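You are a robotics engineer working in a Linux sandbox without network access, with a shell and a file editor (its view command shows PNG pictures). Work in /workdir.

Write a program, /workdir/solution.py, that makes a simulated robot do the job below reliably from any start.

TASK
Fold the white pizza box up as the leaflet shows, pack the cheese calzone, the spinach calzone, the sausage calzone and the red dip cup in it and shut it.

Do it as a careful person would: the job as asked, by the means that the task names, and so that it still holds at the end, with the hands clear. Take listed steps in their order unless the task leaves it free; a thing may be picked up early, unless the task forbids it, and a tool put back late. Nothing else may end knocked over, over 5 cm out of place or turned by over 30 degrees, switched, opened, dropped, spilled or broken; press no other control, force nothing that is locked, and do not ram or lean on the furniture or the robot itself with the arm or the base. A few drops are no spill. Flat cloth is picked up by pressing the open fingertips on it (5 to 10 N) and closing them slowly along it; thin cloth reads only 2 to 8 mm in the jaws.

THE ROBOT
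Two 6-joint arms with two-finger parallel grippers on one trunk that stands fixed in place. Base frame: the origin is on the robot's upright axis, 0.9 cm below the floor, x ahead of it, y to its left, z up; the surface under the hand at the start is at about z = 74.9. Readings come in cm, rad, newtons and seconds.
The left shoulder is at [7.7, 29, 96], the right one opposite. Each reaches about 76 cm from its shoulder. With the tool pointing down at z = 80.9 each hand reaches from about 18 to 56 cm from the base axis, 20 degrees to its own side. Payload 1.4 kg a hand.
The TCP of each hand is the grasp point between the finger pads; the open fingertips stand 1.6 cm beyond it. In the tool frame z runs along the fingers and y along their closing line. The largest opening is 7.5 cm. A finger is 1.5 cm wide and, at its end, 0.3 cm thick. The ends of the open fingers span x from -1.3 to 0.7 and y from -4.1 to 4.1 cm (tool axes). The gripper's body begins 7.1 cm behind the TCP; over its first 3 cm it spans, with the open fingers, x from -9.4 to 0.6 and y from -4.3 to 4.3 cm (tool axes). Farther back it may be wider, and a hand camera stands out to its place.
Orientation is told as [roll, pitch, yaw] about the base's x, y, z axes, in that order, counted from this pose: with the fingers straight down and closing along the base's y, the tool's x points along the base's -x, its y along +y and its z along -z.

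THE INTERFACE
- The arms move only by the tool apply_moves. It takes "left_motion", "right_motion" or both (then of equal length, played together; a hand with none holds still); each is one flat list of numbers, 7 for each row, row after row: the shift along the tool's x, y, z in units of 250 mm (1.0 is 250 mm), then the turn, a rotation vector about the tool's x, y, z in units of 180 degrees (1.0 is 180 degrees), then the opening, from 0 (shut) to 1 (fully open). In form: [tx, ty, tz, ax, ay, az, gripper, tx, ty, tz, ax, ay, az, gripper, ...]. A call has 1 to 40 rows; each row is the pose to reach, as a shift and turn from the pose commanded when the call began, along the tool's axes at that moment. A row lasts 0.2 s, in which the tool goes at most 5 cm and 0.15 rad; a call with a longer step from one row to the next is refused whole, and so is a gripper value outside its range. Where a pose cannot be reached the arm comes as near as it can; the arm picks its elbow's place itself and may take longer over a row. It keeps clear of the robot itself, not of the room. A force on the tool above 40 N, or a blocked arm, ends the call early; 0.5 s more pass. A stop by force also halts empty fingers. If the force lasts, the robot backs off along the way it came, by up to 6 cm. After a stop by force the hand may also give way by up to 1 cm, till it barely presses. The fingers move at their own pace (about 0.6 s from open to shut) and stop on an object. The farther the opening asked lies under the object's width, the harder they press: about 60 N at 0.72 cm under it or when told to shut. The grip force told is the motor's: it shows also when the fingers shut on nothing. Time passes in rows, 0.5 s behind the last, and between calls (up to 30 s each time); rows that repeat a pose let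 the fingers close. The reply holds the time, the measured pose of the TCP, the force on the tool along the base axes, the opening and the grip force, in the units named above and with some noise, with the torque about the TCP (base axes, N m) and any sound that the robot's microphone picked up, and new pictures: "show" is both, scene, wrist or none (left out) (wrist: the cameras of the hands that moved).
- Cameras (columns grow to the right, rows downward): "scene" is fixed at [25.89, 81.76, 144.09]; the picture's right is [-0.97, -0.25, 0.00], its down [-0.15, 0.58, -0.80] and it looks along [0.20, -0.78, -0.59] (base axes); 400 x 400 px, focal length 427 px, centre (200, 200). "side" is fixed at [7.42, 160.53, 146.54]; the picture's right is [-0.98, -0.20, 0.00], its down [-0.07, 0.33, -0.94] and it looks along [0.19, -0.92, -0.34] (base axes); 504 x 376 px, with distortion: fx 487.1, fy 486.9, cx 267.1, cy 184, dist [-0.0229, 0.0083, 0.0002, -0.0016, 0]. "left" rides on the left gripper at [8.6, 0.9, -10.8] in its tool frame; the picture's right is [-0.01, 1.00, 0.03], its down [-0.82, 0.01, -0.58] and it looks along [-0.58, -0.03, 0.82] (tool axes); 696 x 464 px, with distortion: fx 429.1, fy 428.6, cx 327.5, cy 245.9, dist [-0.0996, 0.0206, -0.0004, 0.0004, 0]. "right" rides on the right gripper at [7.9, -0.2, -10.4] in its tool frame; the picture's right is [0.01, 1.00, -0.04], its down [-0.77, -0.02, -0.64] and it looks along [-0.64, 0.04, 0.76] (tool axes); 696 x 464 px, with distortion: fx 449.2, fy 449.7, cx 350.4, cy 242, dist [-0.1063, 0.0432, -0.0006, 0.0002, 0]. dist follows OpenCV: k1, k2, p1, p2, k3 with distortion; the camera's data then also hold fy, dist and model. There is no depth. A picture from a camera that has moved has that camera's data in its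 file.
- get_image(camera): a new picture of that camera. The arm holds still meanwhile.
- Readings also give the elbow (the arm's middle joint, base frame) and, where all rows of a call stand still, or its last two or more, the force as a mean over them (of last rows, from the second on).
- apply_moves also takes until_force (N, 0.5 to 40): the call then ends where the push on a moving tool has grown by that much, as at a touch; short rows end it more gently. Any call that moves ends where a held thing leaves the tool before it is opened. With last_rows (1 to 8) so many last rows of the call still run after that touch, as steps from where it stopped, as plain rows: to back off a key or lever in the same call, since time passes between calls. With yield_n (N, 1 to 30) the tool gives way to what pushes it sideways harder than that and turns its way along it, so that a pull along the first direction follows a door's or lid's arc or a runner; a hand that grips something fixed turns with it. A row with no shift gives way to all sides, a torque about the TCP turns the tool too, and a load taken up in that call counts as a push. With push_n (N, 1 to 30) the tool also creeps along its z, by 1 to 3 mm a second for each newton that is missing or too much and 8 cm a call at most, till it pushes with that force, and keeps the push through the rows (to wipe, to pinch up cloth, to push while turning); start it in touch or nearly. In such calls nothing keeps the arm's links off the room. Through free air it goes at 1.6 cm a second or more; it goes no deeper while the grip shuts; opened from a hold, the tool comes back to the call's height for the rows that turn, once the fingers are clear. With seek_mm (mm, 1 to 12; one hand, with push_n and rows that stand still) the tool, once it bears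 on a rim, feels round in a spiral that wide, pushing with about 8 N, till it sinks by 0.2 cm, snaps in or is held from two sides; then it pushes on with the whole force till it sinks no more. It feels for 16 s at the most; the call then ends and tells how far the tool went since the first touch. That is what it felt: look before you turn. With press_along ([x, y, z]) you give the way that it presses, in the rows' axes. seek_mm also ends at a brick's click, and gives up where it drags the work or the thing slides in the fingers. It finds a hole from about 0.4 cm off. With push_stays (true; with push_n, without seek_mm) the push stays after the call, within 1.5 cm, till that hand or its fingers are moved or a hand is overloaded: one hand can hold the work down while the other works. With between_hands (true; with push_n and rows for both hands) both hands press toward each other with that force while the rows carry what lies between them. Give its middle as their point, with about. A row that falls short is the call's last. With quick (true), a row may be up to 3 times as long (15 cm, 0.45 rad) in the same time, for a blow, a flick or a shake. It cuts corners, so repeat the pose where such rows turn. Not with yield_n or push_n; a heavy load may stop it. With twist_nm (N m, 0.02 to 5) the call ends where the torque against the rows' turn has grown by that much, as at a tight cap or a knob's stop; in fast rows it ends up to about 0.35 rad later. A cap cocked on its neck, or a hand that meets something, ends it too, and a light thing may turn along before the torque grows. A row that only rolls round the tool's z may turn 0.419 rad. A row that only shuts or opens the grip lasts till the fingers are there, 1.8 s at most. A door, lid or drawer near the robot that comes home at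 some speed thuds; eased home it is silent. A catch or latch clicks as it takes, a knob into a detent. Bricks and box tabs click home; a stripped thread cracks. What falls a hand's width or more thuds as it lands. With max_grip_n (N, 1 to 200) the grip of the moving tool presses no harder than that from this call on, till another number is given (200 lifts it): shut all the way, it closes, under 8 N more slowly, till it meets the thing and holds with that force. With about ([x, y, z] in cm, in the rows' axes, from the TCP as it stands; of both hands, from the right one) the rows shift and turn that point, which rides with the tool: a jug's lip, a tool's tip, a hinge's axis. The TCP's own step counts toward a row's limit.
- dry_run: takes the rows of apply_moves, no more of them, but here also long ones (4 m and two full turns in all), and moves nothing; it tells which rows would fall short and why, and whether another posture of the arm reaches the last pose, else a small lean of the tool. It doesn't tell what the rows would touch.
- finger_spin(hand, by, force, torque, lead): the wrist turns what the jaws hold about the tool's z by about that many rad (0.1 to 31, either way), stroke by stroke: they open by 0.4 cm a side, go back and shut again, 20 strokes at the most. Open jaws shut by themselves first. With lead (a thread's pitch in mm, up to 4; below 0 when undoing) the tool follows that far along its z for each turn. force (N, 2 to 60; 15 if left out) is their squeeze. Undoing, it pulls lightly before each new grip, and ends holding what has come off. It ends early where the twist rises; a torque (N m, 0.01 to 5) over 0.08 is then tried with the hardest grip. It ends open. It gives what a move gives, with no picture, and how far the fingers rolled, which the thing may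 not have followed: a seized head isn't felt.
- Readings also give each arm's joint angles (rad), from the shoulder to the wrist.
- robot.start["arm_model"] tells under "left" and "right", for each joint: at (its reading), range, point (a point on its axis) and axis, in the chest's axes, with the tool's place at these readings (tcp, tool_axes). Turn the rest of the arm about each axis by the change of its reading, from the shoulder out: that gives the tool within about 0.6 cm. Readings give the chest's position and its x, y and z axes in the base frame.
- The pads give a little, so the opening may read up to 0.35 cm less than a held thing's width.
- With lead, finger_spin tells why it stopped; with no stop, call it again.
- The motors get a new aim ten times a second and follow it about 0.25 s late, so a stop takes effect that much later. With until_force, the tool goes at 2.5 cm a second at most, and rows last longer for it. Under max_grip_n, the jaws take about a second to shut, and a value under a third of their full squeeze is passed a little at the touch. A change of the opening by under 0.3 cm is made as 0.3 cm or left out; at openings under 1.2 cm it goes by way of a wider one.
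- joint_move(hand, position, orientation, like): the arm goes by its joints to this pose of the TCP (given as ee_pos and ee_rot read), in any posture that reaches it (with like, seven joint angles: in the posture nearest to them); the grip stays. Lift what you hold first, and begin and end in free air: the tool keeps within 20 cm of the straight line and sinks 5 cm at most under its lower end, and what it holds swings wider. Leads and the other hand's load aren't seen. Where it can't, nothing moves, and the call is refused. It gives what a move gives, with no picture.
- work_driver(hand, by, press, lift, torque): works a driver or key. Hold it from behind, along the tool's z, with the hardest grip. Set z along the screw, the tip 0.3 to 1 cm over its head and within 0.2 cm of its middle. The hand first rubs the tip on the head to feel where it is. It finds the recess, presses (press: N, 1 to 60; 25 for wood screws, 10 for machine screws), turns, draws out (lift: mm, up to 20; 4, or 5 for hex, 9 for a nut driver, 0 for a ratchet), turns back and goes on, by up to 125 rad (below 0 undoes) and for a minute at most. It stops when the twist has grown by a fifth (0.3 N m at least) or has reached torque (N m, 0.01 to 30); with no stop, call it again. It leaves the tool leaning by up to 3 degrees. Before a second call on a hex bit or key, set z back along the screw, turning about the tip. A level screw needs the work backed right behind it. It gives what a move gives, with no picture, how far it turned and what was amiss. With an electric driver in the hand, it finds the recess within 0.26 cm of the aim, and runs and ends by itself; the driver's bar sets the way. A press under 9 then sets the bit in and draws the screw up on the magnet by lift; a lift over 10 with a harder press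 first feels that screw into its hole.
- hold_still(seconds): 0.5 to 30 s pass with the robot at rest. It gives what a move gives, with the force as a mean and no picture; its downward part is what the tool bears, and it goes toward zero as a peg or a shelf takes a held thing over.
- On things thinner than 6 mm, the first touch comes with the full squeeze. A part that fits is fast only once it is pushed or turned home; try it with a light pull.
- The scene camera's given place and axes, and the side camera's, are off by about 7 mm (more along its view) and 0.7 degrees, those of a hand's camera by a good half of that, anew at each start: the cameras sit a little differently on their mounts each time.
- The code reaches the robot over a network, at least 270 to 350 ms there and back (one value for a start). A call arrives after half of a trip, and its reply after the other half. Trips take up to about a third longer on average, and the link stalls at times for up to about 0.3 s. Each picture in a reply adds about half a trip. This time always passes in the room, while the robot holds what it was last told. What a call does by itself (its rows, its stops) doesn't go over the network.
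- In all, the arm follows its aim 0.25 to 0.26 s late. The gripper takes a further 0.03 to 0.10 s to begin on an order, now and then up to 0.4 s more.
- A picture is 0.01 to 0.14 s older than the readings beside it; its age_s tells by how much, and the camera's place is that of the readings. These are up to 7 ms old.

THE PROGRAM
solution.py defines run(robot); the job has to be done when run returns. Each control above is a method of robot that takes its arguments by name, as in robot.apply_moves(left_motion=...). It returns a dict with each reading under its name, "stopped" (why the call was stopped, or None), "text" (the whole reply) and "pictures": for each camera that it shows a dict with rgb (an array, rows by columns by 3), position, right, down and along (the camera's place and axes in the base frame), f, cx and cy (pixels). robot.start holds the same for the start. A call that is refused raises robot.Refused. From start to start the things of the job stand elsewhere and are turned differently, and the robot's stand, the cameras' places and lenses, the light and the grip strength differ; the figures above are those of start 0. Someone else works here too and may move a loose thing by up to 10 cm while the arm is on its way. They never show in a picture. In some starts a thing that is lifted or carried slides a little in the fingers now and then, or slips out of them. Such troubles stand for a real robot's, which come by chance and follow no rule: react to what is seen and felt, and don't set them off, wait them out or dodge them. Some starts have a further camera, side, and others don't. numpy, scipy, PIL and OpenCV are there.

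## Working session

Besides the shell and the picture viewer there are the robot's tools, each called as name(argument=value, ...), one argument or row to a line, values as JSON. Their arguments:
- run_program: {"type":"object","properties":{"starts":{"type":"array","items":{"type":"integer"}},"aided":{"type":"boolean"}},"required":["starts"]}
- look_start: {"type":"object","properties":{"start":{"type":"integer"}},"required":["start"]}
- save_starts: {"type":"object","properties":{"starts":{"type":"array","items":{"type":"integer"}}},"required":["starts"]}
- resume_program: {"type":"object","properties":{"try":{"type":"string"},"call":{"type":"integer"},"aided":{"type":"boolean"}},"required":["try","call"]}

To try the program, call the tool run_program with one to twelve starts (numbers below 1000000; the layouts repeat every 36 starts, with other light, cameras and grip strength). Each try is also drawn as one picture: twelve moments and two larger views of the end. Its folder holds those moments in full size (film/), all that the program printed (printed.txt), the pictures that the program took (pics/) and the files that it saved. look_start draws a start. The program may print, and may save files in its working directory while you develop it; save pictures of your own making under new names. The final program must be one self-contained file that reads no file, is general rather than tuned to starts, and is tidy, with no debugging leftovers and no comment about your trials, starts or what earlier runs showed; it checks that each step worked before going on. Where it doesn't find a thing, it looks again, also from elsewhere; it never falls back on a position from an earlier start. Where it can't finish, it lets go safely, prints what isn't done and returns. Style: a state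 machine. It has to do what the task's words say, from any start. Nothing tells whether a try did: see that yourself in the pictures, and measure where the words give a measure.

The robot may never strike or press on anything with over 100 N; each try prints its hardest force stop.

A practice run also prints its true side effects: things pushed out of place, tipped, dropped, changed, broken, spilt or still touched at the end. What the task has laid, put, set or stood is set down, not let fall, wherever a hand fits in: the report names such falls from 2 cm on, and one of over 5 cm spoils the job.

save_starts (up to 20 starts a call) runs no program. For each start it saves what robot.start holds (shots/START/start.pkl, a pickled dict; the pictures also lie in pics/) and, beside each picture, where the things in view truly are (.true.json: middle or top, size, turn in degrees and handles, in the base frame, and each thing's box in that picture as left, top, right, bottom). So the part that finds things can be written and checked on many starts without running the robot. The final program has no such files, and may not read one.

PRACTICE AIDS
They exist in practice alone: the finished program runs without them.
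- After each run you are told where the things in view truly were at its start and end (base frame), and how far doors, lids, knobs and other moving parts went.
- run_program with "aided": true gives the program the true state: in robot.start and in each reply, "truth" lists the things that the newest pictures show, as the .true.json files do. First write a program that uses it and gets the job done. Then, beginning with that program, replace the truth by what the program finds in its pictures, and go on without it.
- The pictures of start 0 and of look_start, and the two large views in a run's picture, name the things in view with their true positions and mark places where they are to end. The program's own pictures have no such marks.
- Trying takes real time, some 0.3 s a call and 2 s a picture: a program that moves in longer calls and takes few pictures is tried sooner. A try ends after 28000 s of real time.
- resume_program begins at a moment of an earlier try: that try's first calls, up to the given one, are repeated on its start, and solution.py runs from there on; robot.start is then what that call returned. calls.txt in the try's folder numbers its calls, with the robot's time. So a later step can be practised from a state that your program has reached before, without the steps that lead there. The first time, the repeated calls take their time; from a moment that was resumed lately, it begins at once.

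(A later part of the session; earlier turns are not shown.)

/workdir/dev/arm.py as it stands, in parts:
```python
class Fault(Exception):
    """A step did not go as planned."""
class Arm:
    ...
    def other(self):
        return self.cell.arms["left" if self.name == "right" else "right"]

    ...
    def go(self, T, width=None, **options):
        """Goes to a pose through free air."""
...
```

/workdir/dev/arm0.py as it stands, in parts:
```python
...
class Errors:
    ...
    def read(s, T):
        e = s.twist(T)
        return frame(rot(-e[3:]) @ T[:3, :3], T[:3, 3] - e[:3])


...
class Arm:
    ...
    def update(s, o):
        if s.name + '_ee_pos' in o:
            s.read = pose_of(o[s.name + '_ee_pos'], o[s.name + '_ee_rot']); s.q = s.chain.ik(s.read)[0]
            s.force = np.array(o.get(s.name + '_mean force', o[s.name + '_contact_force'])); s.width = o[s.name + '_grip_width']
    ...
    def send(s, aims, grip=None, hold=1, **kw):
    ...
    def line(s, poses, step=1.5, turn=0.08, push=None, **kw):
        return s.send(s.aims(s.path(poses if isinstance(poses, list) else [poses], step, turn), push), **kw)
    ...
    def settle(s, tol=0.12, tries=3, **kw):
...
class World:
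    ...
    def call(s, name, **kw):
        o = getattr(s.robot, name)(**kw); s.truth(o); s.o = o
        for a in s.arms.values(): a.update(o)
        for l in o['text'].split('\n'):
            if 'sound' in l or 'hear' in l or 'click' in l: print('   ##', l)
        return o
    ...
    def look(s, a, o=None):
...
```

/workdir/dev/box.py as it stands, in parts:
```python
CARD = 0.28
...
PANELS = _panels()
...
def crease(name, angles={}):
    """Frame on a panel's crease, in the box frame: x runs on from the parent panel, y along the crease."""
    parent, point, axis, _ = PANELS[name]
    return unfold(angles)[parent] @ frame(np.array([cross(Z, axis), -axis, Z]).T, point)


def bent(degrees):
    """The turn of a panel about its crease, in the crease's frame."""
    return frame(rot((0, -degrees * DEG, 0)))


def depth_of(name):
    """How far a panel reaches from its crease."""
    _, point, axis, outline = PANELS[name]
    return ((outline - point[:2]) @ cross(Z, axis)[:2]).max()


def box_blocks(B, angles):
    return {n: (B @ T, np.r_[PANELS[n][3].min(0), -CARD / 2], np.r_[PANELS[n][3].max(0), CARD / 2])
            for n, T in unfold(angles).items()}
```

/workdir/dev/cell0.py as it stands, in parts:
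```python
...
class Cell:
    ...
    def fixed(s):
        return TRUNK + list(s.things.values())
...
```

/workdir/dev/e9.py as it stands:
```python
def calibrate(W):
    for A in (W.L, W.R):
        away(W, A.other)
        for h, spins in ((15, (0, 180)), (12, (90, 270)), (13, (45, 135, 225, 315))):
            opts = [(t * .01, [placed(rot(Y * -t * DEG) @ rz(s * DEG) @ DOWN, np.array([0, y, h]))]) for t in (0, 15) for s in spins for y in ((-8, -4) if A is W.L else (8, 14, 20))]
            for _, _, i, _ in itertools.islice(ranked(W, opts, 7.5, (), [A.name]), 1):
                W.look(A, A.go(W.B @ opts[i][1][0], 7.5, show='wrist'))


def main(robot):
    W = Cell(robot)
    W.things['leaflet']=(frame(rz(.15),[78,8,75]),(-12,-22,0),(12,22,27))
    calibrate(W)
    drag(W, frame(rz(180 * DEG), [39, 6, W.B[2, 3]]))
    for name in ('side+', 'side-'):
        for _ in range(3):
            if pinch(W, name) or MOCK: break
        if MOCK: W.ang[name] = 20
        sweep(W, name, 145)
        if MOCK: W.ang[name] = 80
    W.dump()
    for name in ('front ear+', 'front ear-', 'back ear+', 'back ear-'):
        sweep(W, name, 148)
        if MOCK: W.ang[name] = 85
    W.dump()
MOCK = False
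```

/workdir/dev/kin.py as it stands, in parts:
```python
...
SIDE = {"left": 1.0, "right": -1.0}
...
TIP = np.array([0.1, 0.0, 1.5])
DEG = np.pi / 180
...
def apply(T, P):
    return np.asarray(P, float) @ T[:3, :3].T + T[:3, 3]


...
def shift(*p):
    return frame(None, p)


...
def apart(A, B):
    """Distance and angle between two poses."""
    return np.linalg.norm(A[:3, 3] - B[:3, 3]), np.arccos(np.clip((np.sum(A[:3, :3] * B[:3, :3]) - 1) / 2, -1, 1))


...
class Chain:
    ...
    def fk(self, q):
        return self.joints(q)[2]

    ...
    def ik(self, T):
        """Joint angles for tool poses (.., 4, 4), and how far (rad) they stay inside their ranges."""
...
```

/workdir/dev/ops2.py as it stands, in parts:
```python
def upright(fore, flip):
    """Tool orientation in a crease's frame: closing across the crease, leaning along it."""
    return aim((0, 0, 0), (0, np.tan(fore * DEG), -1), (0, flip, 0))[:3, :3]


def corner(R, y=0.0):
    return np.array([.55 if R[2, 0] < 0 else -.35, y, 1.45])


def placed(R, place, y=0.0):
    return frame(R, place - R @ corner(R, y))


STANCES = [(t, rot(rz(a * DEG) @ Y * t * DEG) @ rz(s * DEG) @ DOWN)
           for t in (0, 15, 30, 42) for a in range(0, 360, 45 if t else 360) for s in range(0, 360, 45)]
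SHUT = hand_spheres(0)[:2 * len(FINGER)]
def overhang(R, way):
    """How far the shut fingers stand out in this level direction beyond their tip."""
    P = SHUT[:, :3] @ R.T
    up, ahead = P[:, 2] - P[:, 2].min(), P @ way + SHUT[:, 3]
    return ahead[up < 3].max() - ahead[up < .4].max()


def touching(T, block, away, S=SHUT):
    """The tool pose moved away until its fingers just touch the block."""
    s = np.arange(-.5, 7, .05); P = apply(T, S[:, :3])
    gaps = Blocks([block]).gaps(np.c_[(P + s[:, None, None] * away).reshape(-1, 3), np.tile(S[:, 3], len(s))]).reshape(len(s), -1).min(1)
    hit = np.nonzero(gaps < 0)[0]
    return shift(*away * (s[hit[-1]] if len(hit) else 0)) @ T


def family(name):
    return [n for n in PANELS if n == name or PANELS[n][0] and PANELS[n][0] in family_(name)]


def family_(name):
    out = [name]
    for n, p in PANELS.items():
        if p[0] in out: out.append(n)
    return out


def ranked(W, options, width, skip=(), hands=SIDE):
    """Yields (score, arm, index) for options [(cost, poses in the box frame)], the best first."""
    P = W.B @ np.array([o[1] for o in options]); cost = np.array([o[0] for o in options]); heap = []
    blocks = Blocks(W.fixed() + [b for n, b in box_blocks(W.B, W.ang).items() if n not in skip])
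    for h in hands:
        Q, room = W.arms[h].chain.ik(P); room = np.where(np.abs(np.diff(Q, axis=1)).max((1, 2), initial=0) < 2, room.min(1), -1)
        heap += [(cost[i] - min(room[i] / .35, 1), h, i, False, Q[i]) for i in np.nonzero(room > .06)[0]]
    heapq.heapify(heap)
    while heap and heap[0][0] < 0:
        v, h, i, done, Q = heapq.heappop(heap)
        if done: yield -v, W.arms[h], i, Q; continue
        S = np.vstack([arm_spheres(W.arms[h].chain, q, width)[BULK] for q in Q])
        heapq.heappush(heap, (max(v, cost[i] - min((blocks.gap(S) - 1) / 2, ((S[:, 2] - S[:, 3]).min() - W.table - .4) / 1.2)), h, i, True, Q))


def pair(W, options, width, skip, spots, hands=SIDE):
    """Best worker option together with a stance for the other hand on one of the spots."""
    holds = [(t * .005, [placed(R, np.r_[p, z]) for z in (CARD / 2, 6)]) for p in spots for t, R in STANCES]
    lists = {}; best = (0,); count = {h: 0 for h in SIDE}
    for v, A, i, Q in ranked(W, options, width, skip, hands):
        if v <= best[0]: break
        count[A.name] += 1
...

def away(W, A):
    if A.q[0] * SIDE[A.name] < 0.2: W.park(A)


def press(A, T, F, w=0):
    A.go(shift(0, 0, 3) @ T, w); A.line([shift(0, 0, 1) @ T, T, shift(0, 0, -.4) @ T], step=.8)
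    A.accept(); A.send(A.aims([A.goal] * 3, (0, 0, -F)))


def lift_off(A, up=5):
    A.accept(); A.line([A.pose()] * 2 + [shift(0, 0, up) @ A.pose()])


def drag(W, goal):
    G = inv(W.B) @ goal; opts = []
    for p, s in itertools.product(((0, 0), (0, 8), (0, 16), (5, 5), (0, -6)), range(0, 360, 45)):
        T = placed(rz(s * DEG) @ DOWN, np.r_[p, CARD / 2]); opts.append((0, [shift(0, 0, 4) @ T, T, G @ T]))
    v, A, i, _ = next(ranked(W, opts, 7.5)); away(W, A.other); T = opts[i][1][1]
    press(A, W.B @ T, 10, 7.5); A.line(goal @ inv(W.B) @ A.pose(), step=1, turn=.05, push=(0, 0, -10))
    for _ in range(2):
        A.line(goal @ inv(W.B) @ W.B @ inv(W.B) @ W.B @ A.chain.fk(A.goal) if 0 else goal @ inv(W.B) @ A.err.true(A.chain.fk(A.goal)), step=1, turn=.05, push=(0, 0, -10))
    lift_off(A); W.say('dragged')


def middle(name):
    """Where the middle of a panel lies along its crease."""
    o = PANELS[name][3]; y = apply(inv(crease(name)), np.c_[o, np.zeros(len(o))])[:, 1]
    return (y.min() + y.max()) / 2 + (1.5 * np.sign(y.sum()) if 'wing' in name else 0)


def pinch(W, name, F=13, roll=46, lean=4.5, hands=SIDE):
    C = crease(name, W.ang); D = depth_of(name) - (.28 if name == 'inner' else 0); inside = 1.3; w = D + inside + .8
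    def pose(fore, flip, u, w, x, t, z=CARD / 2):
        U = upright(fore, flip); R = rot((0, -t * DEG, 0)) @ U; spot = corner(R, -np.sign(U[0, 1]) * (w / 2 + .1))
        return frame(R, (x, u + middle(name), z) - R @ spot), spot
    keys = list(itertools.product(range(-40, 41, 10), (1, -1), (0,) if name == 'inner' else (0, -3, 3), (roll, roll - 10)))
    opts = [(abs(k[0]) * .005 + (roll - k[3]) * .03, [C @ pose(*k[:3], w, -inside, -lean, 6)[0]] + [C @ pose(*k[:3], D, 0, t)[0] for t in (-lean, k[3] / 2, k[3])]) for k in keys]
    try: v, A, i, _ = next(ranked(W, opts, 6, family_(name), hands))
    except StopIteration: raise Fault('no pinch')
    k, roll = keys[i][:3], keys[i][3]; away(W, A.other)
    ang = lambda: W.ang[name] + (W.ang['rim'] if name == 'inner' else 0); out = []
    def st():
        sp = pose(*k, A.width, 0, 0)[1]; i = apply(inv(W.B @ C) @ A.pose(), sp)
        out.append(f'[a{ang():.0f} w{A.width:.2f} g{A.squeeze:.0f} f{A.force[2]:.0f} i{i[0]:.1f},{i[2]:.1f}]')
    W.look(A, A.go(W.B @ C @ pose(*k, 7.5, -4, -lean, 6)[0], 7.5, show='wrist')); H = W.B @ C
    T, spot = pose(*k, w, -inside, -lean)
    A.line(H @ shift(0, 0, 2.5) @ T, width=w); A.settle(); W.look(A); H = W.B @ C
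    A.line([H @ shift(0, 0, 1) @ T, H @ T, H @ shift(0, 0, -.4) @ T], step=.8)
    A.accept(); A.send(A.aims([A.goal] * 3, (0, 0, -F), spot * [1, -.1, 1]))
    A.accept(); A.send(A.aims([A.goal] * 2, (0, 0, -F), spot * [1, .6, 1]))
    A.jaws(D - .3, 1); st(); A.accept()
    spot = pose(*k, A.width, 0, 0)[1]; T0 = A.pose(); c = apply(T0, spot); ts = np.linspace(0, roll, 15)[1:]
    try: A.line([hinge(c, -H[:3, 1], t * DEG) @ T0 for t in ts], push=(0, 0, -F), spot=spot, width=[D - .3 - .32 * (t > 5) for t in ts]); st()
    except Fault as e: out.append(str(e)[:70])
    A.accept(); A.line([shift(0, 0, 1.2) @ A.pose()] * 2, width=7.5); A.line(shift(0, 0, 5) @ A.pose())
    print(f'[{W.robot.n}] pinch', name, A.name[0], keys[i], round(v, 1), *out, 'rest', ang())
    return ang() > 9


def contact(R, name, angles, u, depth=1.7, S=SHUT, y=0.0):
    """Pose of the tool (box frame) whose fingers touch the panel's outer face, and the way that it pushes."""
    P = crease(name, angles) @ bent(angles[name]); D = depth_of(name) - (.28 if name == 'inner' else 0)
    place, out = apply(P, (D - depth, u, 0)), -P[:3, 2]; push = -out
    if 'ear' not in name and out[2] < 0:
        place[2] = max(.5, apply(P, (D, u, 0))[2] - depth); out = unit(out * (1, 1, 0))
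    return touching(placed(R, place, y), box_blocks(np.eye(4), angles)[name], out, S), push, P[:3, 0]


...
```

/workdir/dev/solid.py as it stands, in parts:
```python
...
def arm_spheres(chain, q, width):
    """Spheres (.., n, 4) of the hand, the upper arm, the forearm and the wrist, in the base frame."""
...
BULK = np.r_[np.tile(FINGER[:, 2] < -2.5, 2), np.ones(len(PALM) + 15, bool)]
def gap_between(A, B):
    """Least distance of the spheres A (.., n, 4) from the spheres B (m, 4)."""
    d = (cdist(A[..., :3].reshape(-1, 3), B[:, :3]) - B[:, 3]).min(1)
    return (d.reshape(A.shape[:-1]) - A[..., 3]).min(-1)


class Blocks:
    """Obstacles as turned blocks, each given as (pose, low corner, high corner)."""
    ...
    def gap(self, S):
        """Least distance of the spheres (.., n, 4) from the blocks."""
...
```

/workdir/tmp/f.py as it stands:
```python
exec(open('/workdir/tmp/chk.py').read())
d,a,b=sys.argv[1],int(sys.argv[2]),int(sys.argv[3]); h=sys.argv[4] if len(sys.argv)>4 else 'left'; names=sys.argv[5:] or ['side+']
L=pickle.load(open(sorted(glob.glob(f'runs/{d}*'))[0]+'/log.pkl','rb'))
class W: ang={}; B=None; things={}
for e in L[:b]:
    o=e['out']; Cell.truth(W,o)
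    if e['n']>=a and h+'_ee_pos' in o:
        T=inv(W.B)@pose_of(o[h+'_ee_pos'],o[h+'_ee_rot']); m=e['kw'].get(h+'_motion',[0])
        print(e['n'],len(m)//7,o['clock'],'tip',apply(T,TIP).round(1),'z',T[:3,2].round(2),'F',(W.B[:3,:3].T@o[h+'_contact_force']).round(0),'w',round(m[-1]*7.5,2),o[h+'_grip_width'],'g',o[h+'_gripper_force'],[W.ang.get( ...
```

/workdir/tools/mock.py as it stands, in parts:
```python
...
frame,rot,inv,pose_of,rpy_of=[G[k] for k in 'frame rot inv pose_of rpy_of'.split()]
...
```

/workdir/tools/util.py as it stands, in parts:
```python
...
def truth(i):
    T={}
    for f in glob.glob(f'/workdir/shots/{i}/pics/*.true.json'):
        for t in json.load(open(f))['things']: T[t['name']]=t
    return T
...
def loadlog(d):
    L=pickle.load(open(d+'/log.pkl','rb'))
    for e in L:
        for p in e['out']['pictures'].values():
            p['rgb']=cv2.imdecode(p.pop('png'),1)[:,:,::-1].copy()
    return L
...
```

```bash
cd /workdir && python3 - <<'E'
s=open('dev/ops2.py').read()
def cut(s,a,b): 
    i=s.index(a); j=s.index(b) if b else len(s); return s[:i],s[j:]
h,t=cut(s,"def touching(","def away(")
s=h+'''def touching(T, block, away, S=SHUT):
    """The tool pose moved away until its fingers just touch the block."""
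    s = np.arange(-.5, 7, .05)
    hit = np.nonzero(Blocks([block]).gap(np.c_[apply(T, S[:, :3]), S[:, 3]] + s[:, None, None] * np.r_[away, 0]) < 0)[0]
    return shift(*away * (s[hit[-1]] if len(hit) else 0)) @ T


def family(name):
    out = [name]
    for n, p in PANELS.items():
        if p[0] in out: out.append(n)
    return out


def ranked(W, options, width, skip=(), hands=SIDE):
    """(score, arm, index, spheres) for options [(cost, poses in the box frame)], the best first."""
    P = W.B @ np.array([o[1] for o in options]); cost = np.array([o[0] for o in options]); out = []
    blocks = Blocks(W.fixed() + [b for n, b in box_blocks(W.B, W.ang).items() if n not in skip])
    for h in hands:
        A = W.arms[h]; Q, room = A.chain.ik(P); room = np.where(np.abs(np.diff(Q, axis=1)).max((1, 2), initial=0) < 2, room.min(1), -1)
        I = np.nonzero((room > .06) & (room / .35 > cost))[0]
        if not len(I): continue
        S = arm_spheres(A.chain, Q[I], width)[:, :, BULK].reshape(len(I), -1, 4)
        v = np.min([room[I] / .35, (blocks.gap(S) - 1) / 2, ((S[..., 2] - S[..., 3]).min(1) - W.table - .4) / 1.2], 0).clip(max=1) - cost[I]
        out += [(a, A, i, s) for a, i, s in zip(v, I, S) if a > 0]
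    return sorted(out, key=lambda o: -o[0])


def pair(W, options, width, skip, spots, hands=SIDE):
    """Best worker option together with a stance for the other hand on one of the spots."""
    holds = [(t * .004, [placed(R, np.r_[p, z]) for z in (CARD / 2, 6)]) for p in spots for t, R in STANCES]
    lists = {}; best = (0,)
    for v, A, i, S in ranked(W, options, width, skip, hands)[:120]:
        if v <= best[0] + .02: break
        if A.name not in lists:
            found = ranked(W, holds, 0, (), [A.other.name])
            lists[A.name] = [np.array([f[k] for f in found]) for k in (0, 2)] + [np.array([f[3][:BULK.sum()][22::2] for f in found])]
        u, J, H = lists[A.name]; m = u > best[0]
        if not m.any(): continue
        t = np.minimum(u[m], (gap_between(H[m], S) - 2.5) / 3); j = (t + .001 * np.minimum(gap_between(H[m], S[::5]), 20)).argmax()
        if min(v, t[j]) > best[0]: best = (min(v, t[j]), A, i, holds[J[m][j]][1][0])
    if not best[0]: raise Fault('no pair')
    return best


'''+t
s=s.replace("next(ranked(W, opts, 7.5))","ranked(W, opts, 7.5)[0]")
s=s.replace("goal @ inv(W.B) @ W.B @ inv(W.B) @ W.B @ A.chain.fk(A.goal) if 0 else ","")
s=s.replace("try: v, A, i, _ = next(ranked(W, opts, 6, family_(name), hands))\n    except StopIteration:","try: v, A, i, _ = ranked(W, opts, 6, family(name), hands)[0]\n    except IndexError:")
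h,t=cut(s,"def contact(",None)
s=h+'''def hooked(name, C, key, a, out=0.0, depth=1.7):
    """Pose (box frame) of the open hand whose outer finger bears on the panel at this angle, and that finger's tip."""
    fore, flip, u, r0, r1 = key; D = depth_of(name); roll = np.interp(a, (30, 100), (r0, r1))
    U = upright(fore, flip); R = bent(roll)[:3, :3] @ U; spot = corner(R, np.sign(U[0, 1]) * 3.75)
    if a < 90 + roll:
        p = apply(bent(a), (D, 0, -CARD / 2)); p = p - bent(roll)[:3, 2] * min(depth, p[2] - .3)
    else:
        p = apply(bent(a), (D - depth, 0, -CARD / 2 - .15 * np.sin((a - 90 - roll) * DEG)))
    return C @ frame(R, p + (out, u + middle(name), 0) - R @ spot), spot


def plan_sweep(W, name, top, hands=SIDE):
    a0 = W.ang[name]; C = crease(name, W.ang)
    keys = [(f, s, u, *r) for f in range(-40, 41, 10) for s in (1, -1) for u in (0, -3, 3, -6, 6) for r in ((-20, -20), (-10, -10), (0, -5), (0, 15), (-10, 0)) if r[1] < 0 or top < 155]
    opts = [(abs(k[0]) * .005 + abs(k[2]) * .02 + .1 * (k[3] == 0), [shift(0, 0, z) @ hooked(name, C, k, a, o)[0] for a, o, z in ((a0, 1.2, 5), (a0, 1.2, 0), (90, 0, 0), (top, 0, 0), (70, 0, 4))]) for k in keys]
    on = [(x, y) for x in (-6, 0, 6) for y in ((18, 23, 28, 33) if PANELS[name][0] == 'lid' else (-8, 0, 8))]
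    v, A, i, Th = pair(W, opts, 7.5, family(name), on, hands)
    return v, A, keys[i], Th


def stroke(W, A, name, a, b, pose, stiff):
    aims = []; C = W.at_B @ crease(name, W.ang)
    for x in np.linspace(a, b, int(abs(b - a) / 7) + 2)[1:]:
        T, spot = pose(x); P = C @ bent(x)
        aims += A.aims(A.chain.ik(A.err.read(W.at_B @ T)[None])[0], P[:3, 2] * stiff * max(0, x - 20) - P[:3, 0] * np.interp(x, (45, 80), (2.5, 0)) * (stiff > .01), spot)
    A.send(aims, loose=True)
    return f'{b:.0f}:{W.ang[name]:.0f}({apart(A.pose(), W.at_B @ T)[0]:.1f})'


def sweep(W, name, top, hold=5, hands=SIDE):
    v, A, k, Th = plan_sweep(W, name, top, hands); a0 = W.ang[name]; C = crease(name, W.ang)
    away(W, A); press(A.other, W.B @ Th, 13); B = W.at_B = W.B; pose = lambda a: hooked(name, C, k, a)
    T = B @ hooked(name, C, k, a0, 1.2)[0]
    W.look(A, A.go(shift(0, 0, 5) @ T, 7.5, show='wrist')); A.line(T, step=1); A.settle(.2)
    out = [stroke(W, A, name, a, b, pose, .03) for a, b in ((a0 - 6, max(50, a0)), (max(50, a0), 90), (90, top))]
    A.settle(.15, keep=True); out.append(f'peak {W.ang[name]}')
    W.call('hold_still', seconds=hold); stroke(W, A, name, top, top * .5 - 5, pose, 0)
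    A.line(shift(0, 0, 4) @ A.pose(), show='both'); lift_off(A.other, 7)
    print(f'[{W.robot.n}] sweep', name, A.name[0], k, Th[:2, 3].round(), round(v, 1), *out, 'rest', W.ang[name], 'moved', np.round(apart(B, W.B), 2))


def plan_ear(W, name, top, hands=SIDE):
    a0 = W.ang[name]; C = crease(name, W.ang); u = middle(name); D = depth_of(name)
    first, last = C[:3, 2], (C @ bent(top))[:3, 2]
    keys = [(t, R) for t, R in STANCES if overhang(R, last) < 1.0 and overhang(R, first) < 2.2]
    tips = [apply(C @ bent(a), (D - 1.7, u, -o)) + (0, 0, z) for a, o, z in ((a0, 2, 5), (a0, 2, 0), (45, .5, 0), (90, .5, 0), (top, .5, 0), (70, .5, 5))]
    opts = [(t * .004 + .2 * overhang(R, last) + .03 * sum(overhang(R, (C @ bent(a))[:3, 2]) for a in (0, 50, 100)), [placed(R, p) for p in tips]) for t, R in keys]
    on = [(x, y) for x in (-6, 0, 6) for y in (-8, 0, 8, 18, 26) if np.hypot(*((x, y) - tips[4][:2])) > 7]
    v, A, i, Th = pair(W, opts, 0, family(PANELS[name][0]), on, hands)
    return v, A, keys[i], Th


def ear(W, name, top, hold=5, hands=SIDE):
    v, A, (t, R), Th = plan_ear(W, name, top, hands); a0 = W.ang[name]; ang = dict(W.ang); C = crease(name, ang)
    def pose(a, out=0):
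        P = C @ bent(a); T = touching(placed(R, apply(P, (depth_of(name) - 1.9, middle(name), 0))), box_blocks(np.eye(4), {**ang, name: a})[name], -P[:3, 2])
        return shift(*-P[:3, 2] * out) @ T, TIP
    away(W, A); press(A.other, W.B @ Th, 13); B = W.at_B = W.B; T = B @ pose(a0, 1.3)[0]; side = PANELS[name][0]
    A.go(shift(*(B @ C)[:3, 1] * np.sign(C[2, 1]) * 5) @ T, 0); A.line(T, step=1); A.settle(.2)
    out = [stroke(W, A, name, a, b, pose, .007) + f'/{W.ang[side]:.0f}' for a, b in ((a0 - 6, max(50, a0)), (max(50, a0), 95), (95, top))]
    A.settle(.15, keep=True); out.append(f'peak {W.ang[name]}/{W.ang[side]}')
    W.call('hold_still', seconds=hold); stroke(W, A, name, top, top * .5 - 10, pose, 0)
    A.line(shift(0, 0, 5) @ A.pose(), show='both'); lift_off(A.other, 7)
    print(f'[{W.robot.n}] ear', name, A.name[0], t, Th[:2, 3].round(), round(v, 1), *out, 'rest', W.ang[name], W.ang[side], 'moved', np.round(apart(B, W.B), 2))
'''
open('dev/ops3.py','w').write(s)
e=open('dev/e9.py').read()
e=e.replace("itertools.islice(ranked(W, opts, 7.5, (), [A.name]), 1)","ranked(W, opts, 7.5, (), [A.name])[:1]").replace("        sweep(W, name, 148)","        ear(W, name, 148)")
open('dev/e9.py','w').write(e)
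E
./mk kin cam box solid see0 arm cell0 ops3 e9; time python3 tools/mock.py 17
```

```text
[17] pinch side+ l (0, -1, -3, 36) 0.5 [a0 w5.02 g10 f0 i-0.1,-0.4] [a0 w4.70 g10 f0 i0.0,-0.3] rest 0.0
[30] sweep side+ l (0, -1, -3, -10, -10) [-6.  8.] 0.9 50:20(0.0) 90:20(0.0) 145:20(0.0) peak 20 rest 20 moved [0. 0.]
[40] pinch side- l (-20, 1, 3, 46) 0.3 [a0 w5.02 g10 f0 i-0.1,-0.4] [a0 w4.70 g10 f0 i0.1,-0.1] rest 0.0
[53] sweep side- l (-20, 1, 0, 0, -5) [6. 9.] 0.8 50:20(0.0) 90:20(0.1) 145:20(0.0) peak 20 rest 20 moved [0. 0.]
dump 53
[66] ear front ear+ l 0 [-6. 26.] 0.9 50:-0(0.0)/80 95:-0(0.0)/80 148:-0(0.1)/80 peak -0.0/80 rest -0.0 80 moved [0. 0.]
[79] ear front ear- l 15 [-6. 26.] 0.9 50:-0(0.0)/80 95:-0(0.2)/80 148:-0(0.0)/80 peak -0.0/80 rest -0.0 80 moved [0. 0.]
[92] ear back ear+ r 0 [-0. -8.] 0.9 50:0(0.0)/80 95:0(0.0)/80 148:0(0.0)/80 peak 0.0/80 rest 0.0 80 moved [0. 0.]
[105] ear back ear- r 15 [ 6. 26.] 0.9 50:0(0.0)/80 95:0(0.1)/80 148:0(0.0)/80 peak 0.0/80 rest 0.0 80 moved [0. 0.]
dump 105
calls 105 cpu 4.4
real	0m4.002s
user	0m4.731s
sys	0m0.315s
```

run_program(
  starts=[17],
  aided=true,
)

```text
start 17: the program ran to its end; ended at 63 s after 18 calls; force stops 1, the hardest at 42 N; side effects: none; picture: runs/030_start17/film.png
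truly, at the start (base frame, cm): white pizza box middle [43.9, 6.2, 75.1], turned -168.0 degrees; cheese calzone middle [25.9, 32.6, 76.0], turned -116.0 degrees; white pizza box inside top [43.9, 6.0, 75.2], turned -168.0 degrees; spinach calzone middle [46.2, 42.5, 76.0], turned 97.0 degrees; sausage calzone middle [65.9, -33.4, 76.0], turned -55.0 degrees; red dip cup middle [38.4, -35.6, 76.2], turned -74.0 degrees; white pizza box right back ear middle [34.1, -9.4, 75.1], turned to 0.0 degrees (shut 90.0, open 0.0); white pizza box front wall middle [41.1, 19.2, 75.1], turned to -0.0 degrees (shut 90.0, open 0.0); white pizza box right front ear middle [28.6, 16.5, 75.1], turned to -0.0 degrees (shut 90.0, open 0.0); white pizza box wall top middle [40.4, 22.2, 75.1], turned to -0.0 degrees (shut 90.0, open 0.0); white pizza box inner wall middle [39.8, 25.0, 75.1], turned to 0.0 degrees (shut 90.0, open 0.0); white pizza box right side middle [31.3, 3.5, 75.1], turned to 0.0 degrees (shut 90.0, open 0.0); white pizza box right lid wing middle [37.8, -22.2, 75.1], turned to 0.0 degrees (shut 90.0, open 0.0); white pizza box back wall middle [46.6, -6.8, 75.1], turned to -0.0 degrees (shut 90.0, open 0.0); white pizza box left front ear middle [53.6, 21.8, 75.1], turned to -0.0 degrees (shut 90.0, open 0.0); white pizza box lid middle [49.3, -19.3, 75.1], turned to 0.0 degrees (shut 90.0, open 0.0)
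truly, at the end (base frame, cm): white pizza box middle [39.7, 7.2, 75.1], turned -166.0 degrees; cheese calzone middle [25.9, 32.6, 76.0], turned -116.0 degrees; white pizza box inside top [39.7, 7.0, 75.2], turned -166.0 degrees; spinach calzone middle [46.2, 42.5, 76.0], turned 97.0 degrees; sausage calzone middle [65.9, -33.4, 76.0], turned -55.0 degrees; red dip cup middle [38.4, -35.6, 76.2], turned -74.0 degrees; white pizza box right side middle [27.2, 4.1, 75.1], turned to 0.0 degrees (shut 90.0, open 0.0); white pizza box right front ear middle [24.0, 17.0, 75.1], turned to 0.0 degrees (shut 90.0, open 0.0); white pizza box right back ear middle [30.4, -8.8, 75.1], turned to 0.0 degrees (shut 90.0, open 0.0); white pizza box front wall middle [36.4, 20.1, 75.1], turned to 0.0 degrees (shut 90.0, open 0.0); white pizza box wall top middle [35.7, 23.0, 75.1], turned to -0.0 degrees (shut 90.0, open 0.0); white pizza box back wall middle [42.9, -5.7, 75.1], turned to -0.0 degrees (shut 90.0, open 0.0); white pizza box inner wall middle [35.0, 25.9, 75.1], turned to -0.0 degrees (shut 90.0, open 0.0); white pizza box left side middle [52.1, 10.3, 75.1], turned to 0.0 degrees (shut 90.0, open 0.0); white pizza box left front ear middle [48.9, 23.1, 75.1], turned to 0.0 degrees (shut 90.0, open 0.0); white pizza box right lid wing middle [34.6, -21.4, 75.1], turned to 0.0 degrees (shut 90.0, open 0.0)
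truly, parts that move: white pizza box right back ear turns from 90 (shut) to 0 (open) degrees: 0 at the start, 0 to 0 on the way, 0 at the end; white pizza box front wall turns from 90 (shut) to 0 (open) degrees: -0 at the start, -0 to -0 on the way, 0 at the end; white pizza box right front ear turns from 90 (shut) to 0 (open) degrees: -0 at the start, -0 to -0 on the way, 0 at the end; white pizza box wall top turns from 90 (shut) to 0 (open) degrees: -0 at the start, -0 to -0 on the way, -0 at the end; white pizza box inner wall turns from 90 (shut) to 0 (open) degrees: 0 at the start, 0 to 0 on the way, -0 at the end; white pizza box right side turns from 90 (shut) to 0 (open) degrees: 0 at the start, 0 to 0 on the way, 0 at the end; white pizza box right lid wing turns from 90 (shut) to 0 (open) degrees: 0 at the start, 0 to 0 on the way, 0 at the end; white pizza box back wall turns from 90 (shut) to 0 (open) degrees: -0 at the start, -0 to -0 on the way, -0 at the end
[15] dragged 39.7 7.2 75.1 -166.0 0 |
  File "solution.py", line 932, in main
    if pinch(W, name) or MOCK: break
  File "solution.py", line 837, in pinch
    A.line(H @ shift(0, 0, 2.5) @ T, width=w); A.settle(); W.look(A); H = W.B @ C
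  File "solution.py", line 595, in settle
    self.send(self.aims([self.goal], self.load[:3] * keep))
  File "solution.py", line 566, in send
    raise Fault(f"{self.name} arm: " + (reply["stopped"] or reply["text"].split("out of reach")[1][:150]))
<run_path>.Fault: left arm: stopped in row 2 (left hand): the force on the tool passed its limit at 42 N (the readings are from after the stop); the commanded pose is now the measured one
calls 18 cpu 0.8
```

```bash
cd /workdir && cat tmp/chk.py; python3 tmp/f.py 030 0 20 left; python3 tmp/f.py 030 0 20 right | cut -c1-100
```

```text
import sys,time; sys.path.insert(0,'/workdir/tools')
from util import *
for f in 'kin cam box solid see0 arm cell0 ops0'.split(): exec(open(f'/workdir/dev/{f}.py').read())
s=start(0); CH={n:Chain(n,s['arm_model'][n]) for n in SIDE}
TR=Blocks(TRUNK)
def okay(hand,T,w=3,table=74.9):
    q,m=CH[hand].ik(T)
    if m<.08: return 'J'
    S=arm_spheres(CH[hand],q,w)[BULK]
    return 'B' if TR.gap(S)<1.2 else 'T' if (S[:,2]-S[:,3]).min()-table<.7 else '.'
0 0 0.0 tip [  5.9 -13.   19.3] z [-0.01  0.01 -1.  ] F [-0. -0. -0.] w 0.0 7.5 g 0.0 [0.0] [43.9, 6.2, 75.1] 0 
1 0 3.3 tip [  5.9 -13.   19.3] z [-0.01  0.01 -1.  ] F [-0.  0. -0.] w 0.0 7.5 g 0.1 [0.0] [43.9, 6.2, 75.1] 0 
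2 4 5.0 tip [ 0.3 -8.2 14.7] z [ 0. -0. -1.] F [ 5. -4. -2.] w 7.5 7.5 g 0.1 [0.0] [43.9, 6.2, 75.1] 0 
3 15 9.0 tip [ 0.1 -9.  11.7] z [ 0.04 -0.02 -1.  ] F [-0. -1.  1.] w 7.5 7.5 g 0.1 [0.0] [43.9, 6.2, 75.1] 0 
4 8 11.7 tip [-0.4 -9.1 12.7] z [ 0.06 -0.03 -1.  ] F [-4.  4.  0.] w 7.5 7.5 g 0.0 [0.0] [43.9, 6.2, 75.1] 0 
5 25 17.8 tip [  7.9 -41.   20.4] z [-0.14 -0.03 -0.99] F [-4. -1.  1.] w 7.5 7.5 g 0.0 [0.0] [43.9, 6.2, 75.1] 0 
6 0 21.6 tip [  8.1 -40.9  20.4] z [-0.14 -0.03 -0.99] F [-4. -1.  2.] w 0.0 7.5 g 0.1 [0.0] [43.9, 6.2, 75.1] 0 
7 0 29.9 tip [  8.1 -40.9  20.4] z [-0.14 -0.03 -0.99] F [-3. -1.  2.] w 0.0 7.5 g 0.1 [0.0] [43.9, 6.2, 75.1] 0 
8 0 36.8 tip [  7.9 -40.9  20.4] z [-0.14 -0.03 -0.99] F [-4. -1.  3.] w 0.0 7.5 g 0.2 [0.0] [43.9, 6.2, 75.1] 0 
9 25 42.7 tip [-0.3 -1.   2.9] z [ 0.06 -0.03 -1.  ] F [ 4. -5.  1.] w 7.5 7.5 g 0.1 [0.0] [43.9, 6.2, 75.1] 0 
10 7 45.0 tip [-0.2 -1.2  0.3] z [ 0.06 -0.04 -1.  ] F [ 1. -0.  5.] w 7.5 7.5 g 0.1 [0.0] [43.9, 6.2, 75.1] 0 
11 4 46.7 tip [-0.1 -1.2  0.2] z [ 0.05 -0.04 -1.  ] F [ 0.  2. 14.] w 7.5 7.47 g 0.1 [0.0] [43.9, 6.2, 75.1] 0 
12 6 48.8 tip [ 0.9 -0.7  0.3] z [-0.02 -0.02 -1.  ] F [-6.  4.  7.] w 7.5 7.47 g 0.1 [0.0] [42.1, 6.5, 75.1] 0 
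13 6 50.8 tip [ 1.9 -0.5  0.2] z [-0.02 -0.02 -1.  ] F [-5.  4.  6.] w 7.5 7.47 g 0.0 [0.0] [39.8, 7.1, 75.1] 0 
14 6 52.9 tip [ 2.9 -0.2  0.1] z [-0.02 -0.03 -1.  ] F [-4.  5.  7.] w 7.5 7.47 g 0.0 [0.0] [39.7, 7.2, 75.1] 0 
15 7 55.2 tip [ 2.9 -0.4  4.9] z [-0.02 -0.03 -1.  ] F [ 0.  0. -2.] w 7.5 7.5 g 0.1 [0.0] [39.7, 7.2, 75.1] 0 
16 15 59.1 tip [ 9.9 -4.1  5.4] z [-0.04 -0.04 -1.  ] F [-3.  5. -1.] w 7.5 7.5 g 0.0 [0.0] [39.7, 7.2, 75.1] 0 
17 8 61.8 tip [12.5 -2.7  0.3] z [-0.03 -0.01 -1.  ] F [-5. -4. 27.] w 7.42 7.44 g 0.1 [0.0] [39.7, 7.2, 75.1] 0 
18 2 63.1 tip [12.3 -2.7  0.5] z [-0.07 -0.03 -1.  ] F [ 0. -0.  6.] w 7.42 7.5 g 0.1 [0.0] [39.7, 7.2, 75.1] 0 stopped in row 2 (left hand): the force 
0 0 0.0 tip [15.1 12.4 19.5] z [-0.   -0.02 -1.  ] F [ 1. -0.  0.] w 0.0 7.5 g 0.1 [0.0] [43.9, 6.2,
1 13 3.3 tip [27.2 45.9 20.5] z [-0.1   0.12 -0.99] F [-4.  4.  2.] w 7.5 7.5 g 0.0 [0.0] [43.9, 6.2
2 0 5.0 tip [27.3 45.9 20.5] z [-0.1   0.12 -0.99] F [-4.  2.  2.] w 0.0 7.5 g 0.1 [0.0] [43.9, 6.2,
3 0 9.0 tip [27.3 45.9 20.5] z [-0.1   0.12 -0.99] F [-3.  2.  2.] w 0.0 7.5 g 0.1 [0.0] [43.9, 6.2,
4 0 11.7 tip [27.3 45.9 20.5] z [-0.1   0.12 -0.99] F [-4.  3.  3.] w 0.0 7.5 g 0.0 [0.0] [43.9, 6.2
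5 0 17.8 tip [27.4 45.8 20.5] z [-0.1   0.12 -0.99] F [-3.  2.  2.] w 0.0 7.5 g 0.1 [0.0] [43.9, 6.2
6 14 21.6 tip [ 0.1 19.6 11.7] z [ 0.    0.01 -1.  ] F [ 7.  1. -0.] w 7.5 7.5 g 0.1 [0.0] [43.9, 6.
7 35 29.9 tip [-0.3  8.5 13.2] z [ 0.01 -0.01 -1.  ] F [ 9.  4. -2.] w 7.5 7.5 g 0.1 [0.0] [43.9, 6.
8 29 36.8 tip [26.9 45.4 20.5] z [-0.13  0.08 -0.99] F [-2.  2.  2.] w 7.5 7.5 g 0.1 [0.0] [43.9, 6.
9 0 42.7 tip [26.7 45.5 20.5] z [-0.13  0.09 -0.99] F [-3.  3.  2.] w 0.0 7.5 g 0.1 [0.0] [43.9, 6.2
10 0 45.0 tip [26.7 45.5 20.5] z [-0.13  0.09 -0.99] F [-3.  2.  3.] w 0.0 7.5 g 0.0 [0.0] [43.9, 6.
11 0 46.7 tip [26.7 45.5 20.5] z [-0.13  0.09 -0.99] F [-2.  2.  1.] w 0.0 7.5 g 0.0 [0.0] [43.9, 6.
12 0 48.8 tip [25.7 45.8 20.5] z [-0.13  0.09 -0.99] F [-3.  3.  2.] w 0.0 7.5 g 0.0 [0.0] [42.1, 6.
13 0 50.8 tip [24.4 46.5 20.5] z [-0.13  0.09 -0.99] F [-3.  3.  2.] w 0.0 7.5 g 0.1 [0.0] [39.8, 7.
14 0 52.9 tip [24.4 46.6 20.5] z [-0.13  0.09 -0.99] F [-4.  3.  1.] w 0.0 7.5 g 0.1 [0.0] [39.7, 7.
15 0 55.2 tip [24.4 46.6 20.5] z [-0.13  0.09 -0.99] F [-3.  2.  1.] w 0.0 7.5 g 0.1 [0.0] [39.7, 7.
16 0 59.1 tip [24.4 46.6 20.5] z [-0.13  0.09 -0.99] F [-3.  3.  2.] w 0.0 7.5 g 0.0 [0.0] [39.7, 7.
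17 0 61.8 tip [24.4 46.6 20.5] z [-0.13  0.09 -0.99] F [-3.  2.  1.] w 0.0 7.5 g 0.1 [0.0] [39.7, 7.
18 0 63.1 tip [24.4 46.6 20.5] z [-0.13  0.09 -0.99] F [ 1.  0. -0.] w 0.0 7.5 g 0.1 [0.0] [39.7, 7.
```

View /workdir/runs/030_start17/film.png

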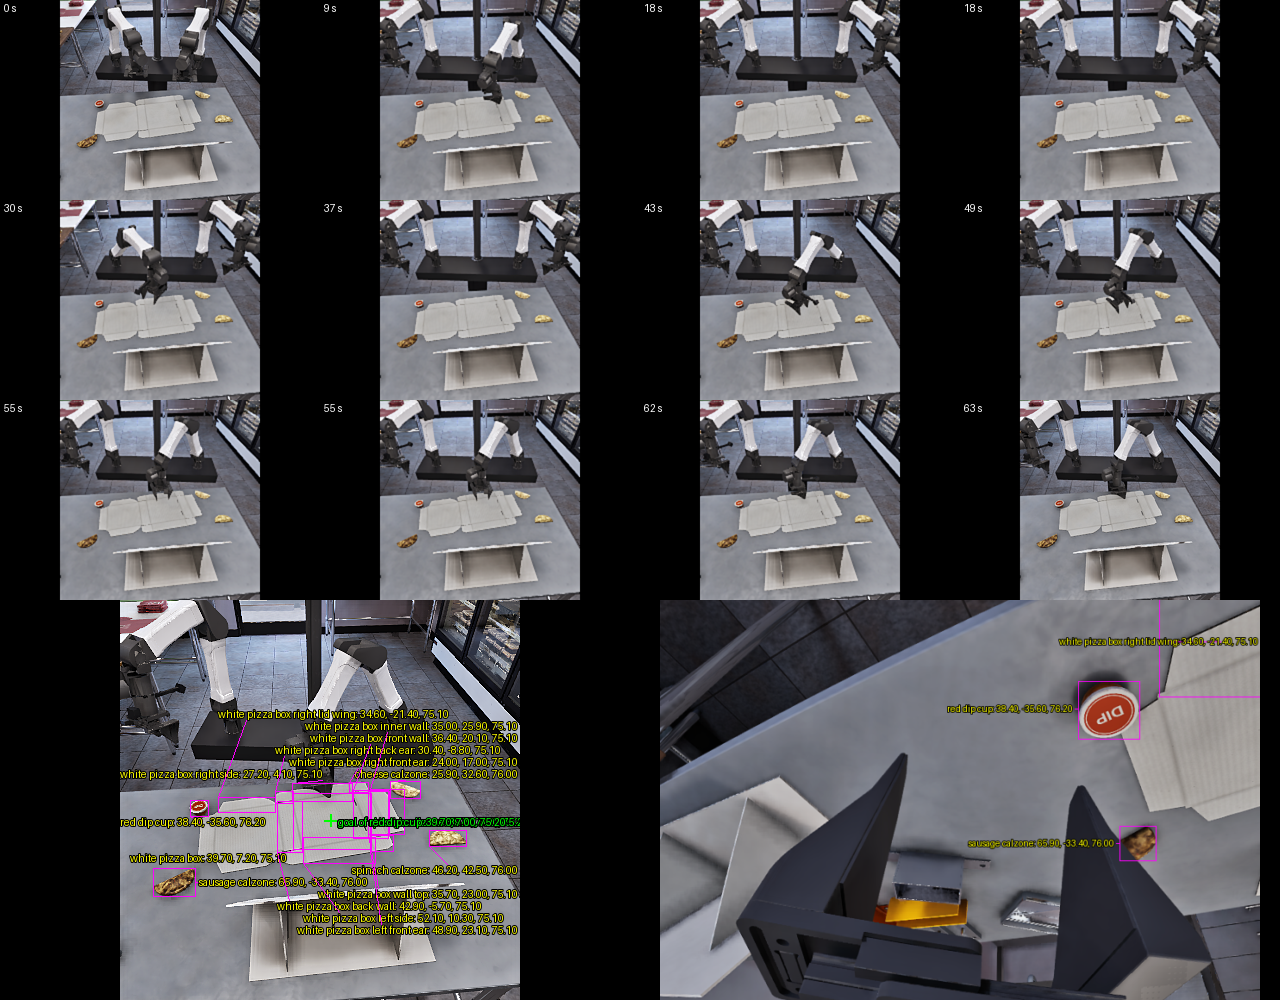

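```bash
cd /workdir && cat > tmp/rl.py <<'E'
exec(open('/workdir/tmp/chk.py').read())
VERB=1
L=loadlog(sorted(glob.glob(f'runs/{sys.argv[1]}*'))[0])
class R: start=L[0]['out']; n=0
W=Cell(R)
for e in L[1:]:
    o=e['out']; W.truth(o)
    for a in W.arms.values():
        a.update(o)
        if a.name in o['pictures']: print(e['n'],end=' '); W.look(a,o)
E
python3 tmp/rl.py 030
```

```text
2 look left 121 0.16 [ 0.02 -0.33  0.09] [-0.2 -2.  -2.4]
3 look left 145 0.15 [ 0.13 -0.25 -0.14] [ 0.1 -1.3  0.3]
4 look left 109 0.16 [ 0.   -0.16  0.12] [ 0.1 -0.4  0. ]
6 look right 127 0.32 [ 0.05  0.2  -0.14] [-0.5 -0.4  1.4]
7 look right 169 0.21 [ 0.26 -0.11 -0.04] [-0.4 -0.9  0.1]
16 look left 80 0.2 [0.03 2.86 4.62] [ 5.6  0.3 -2. ]
```

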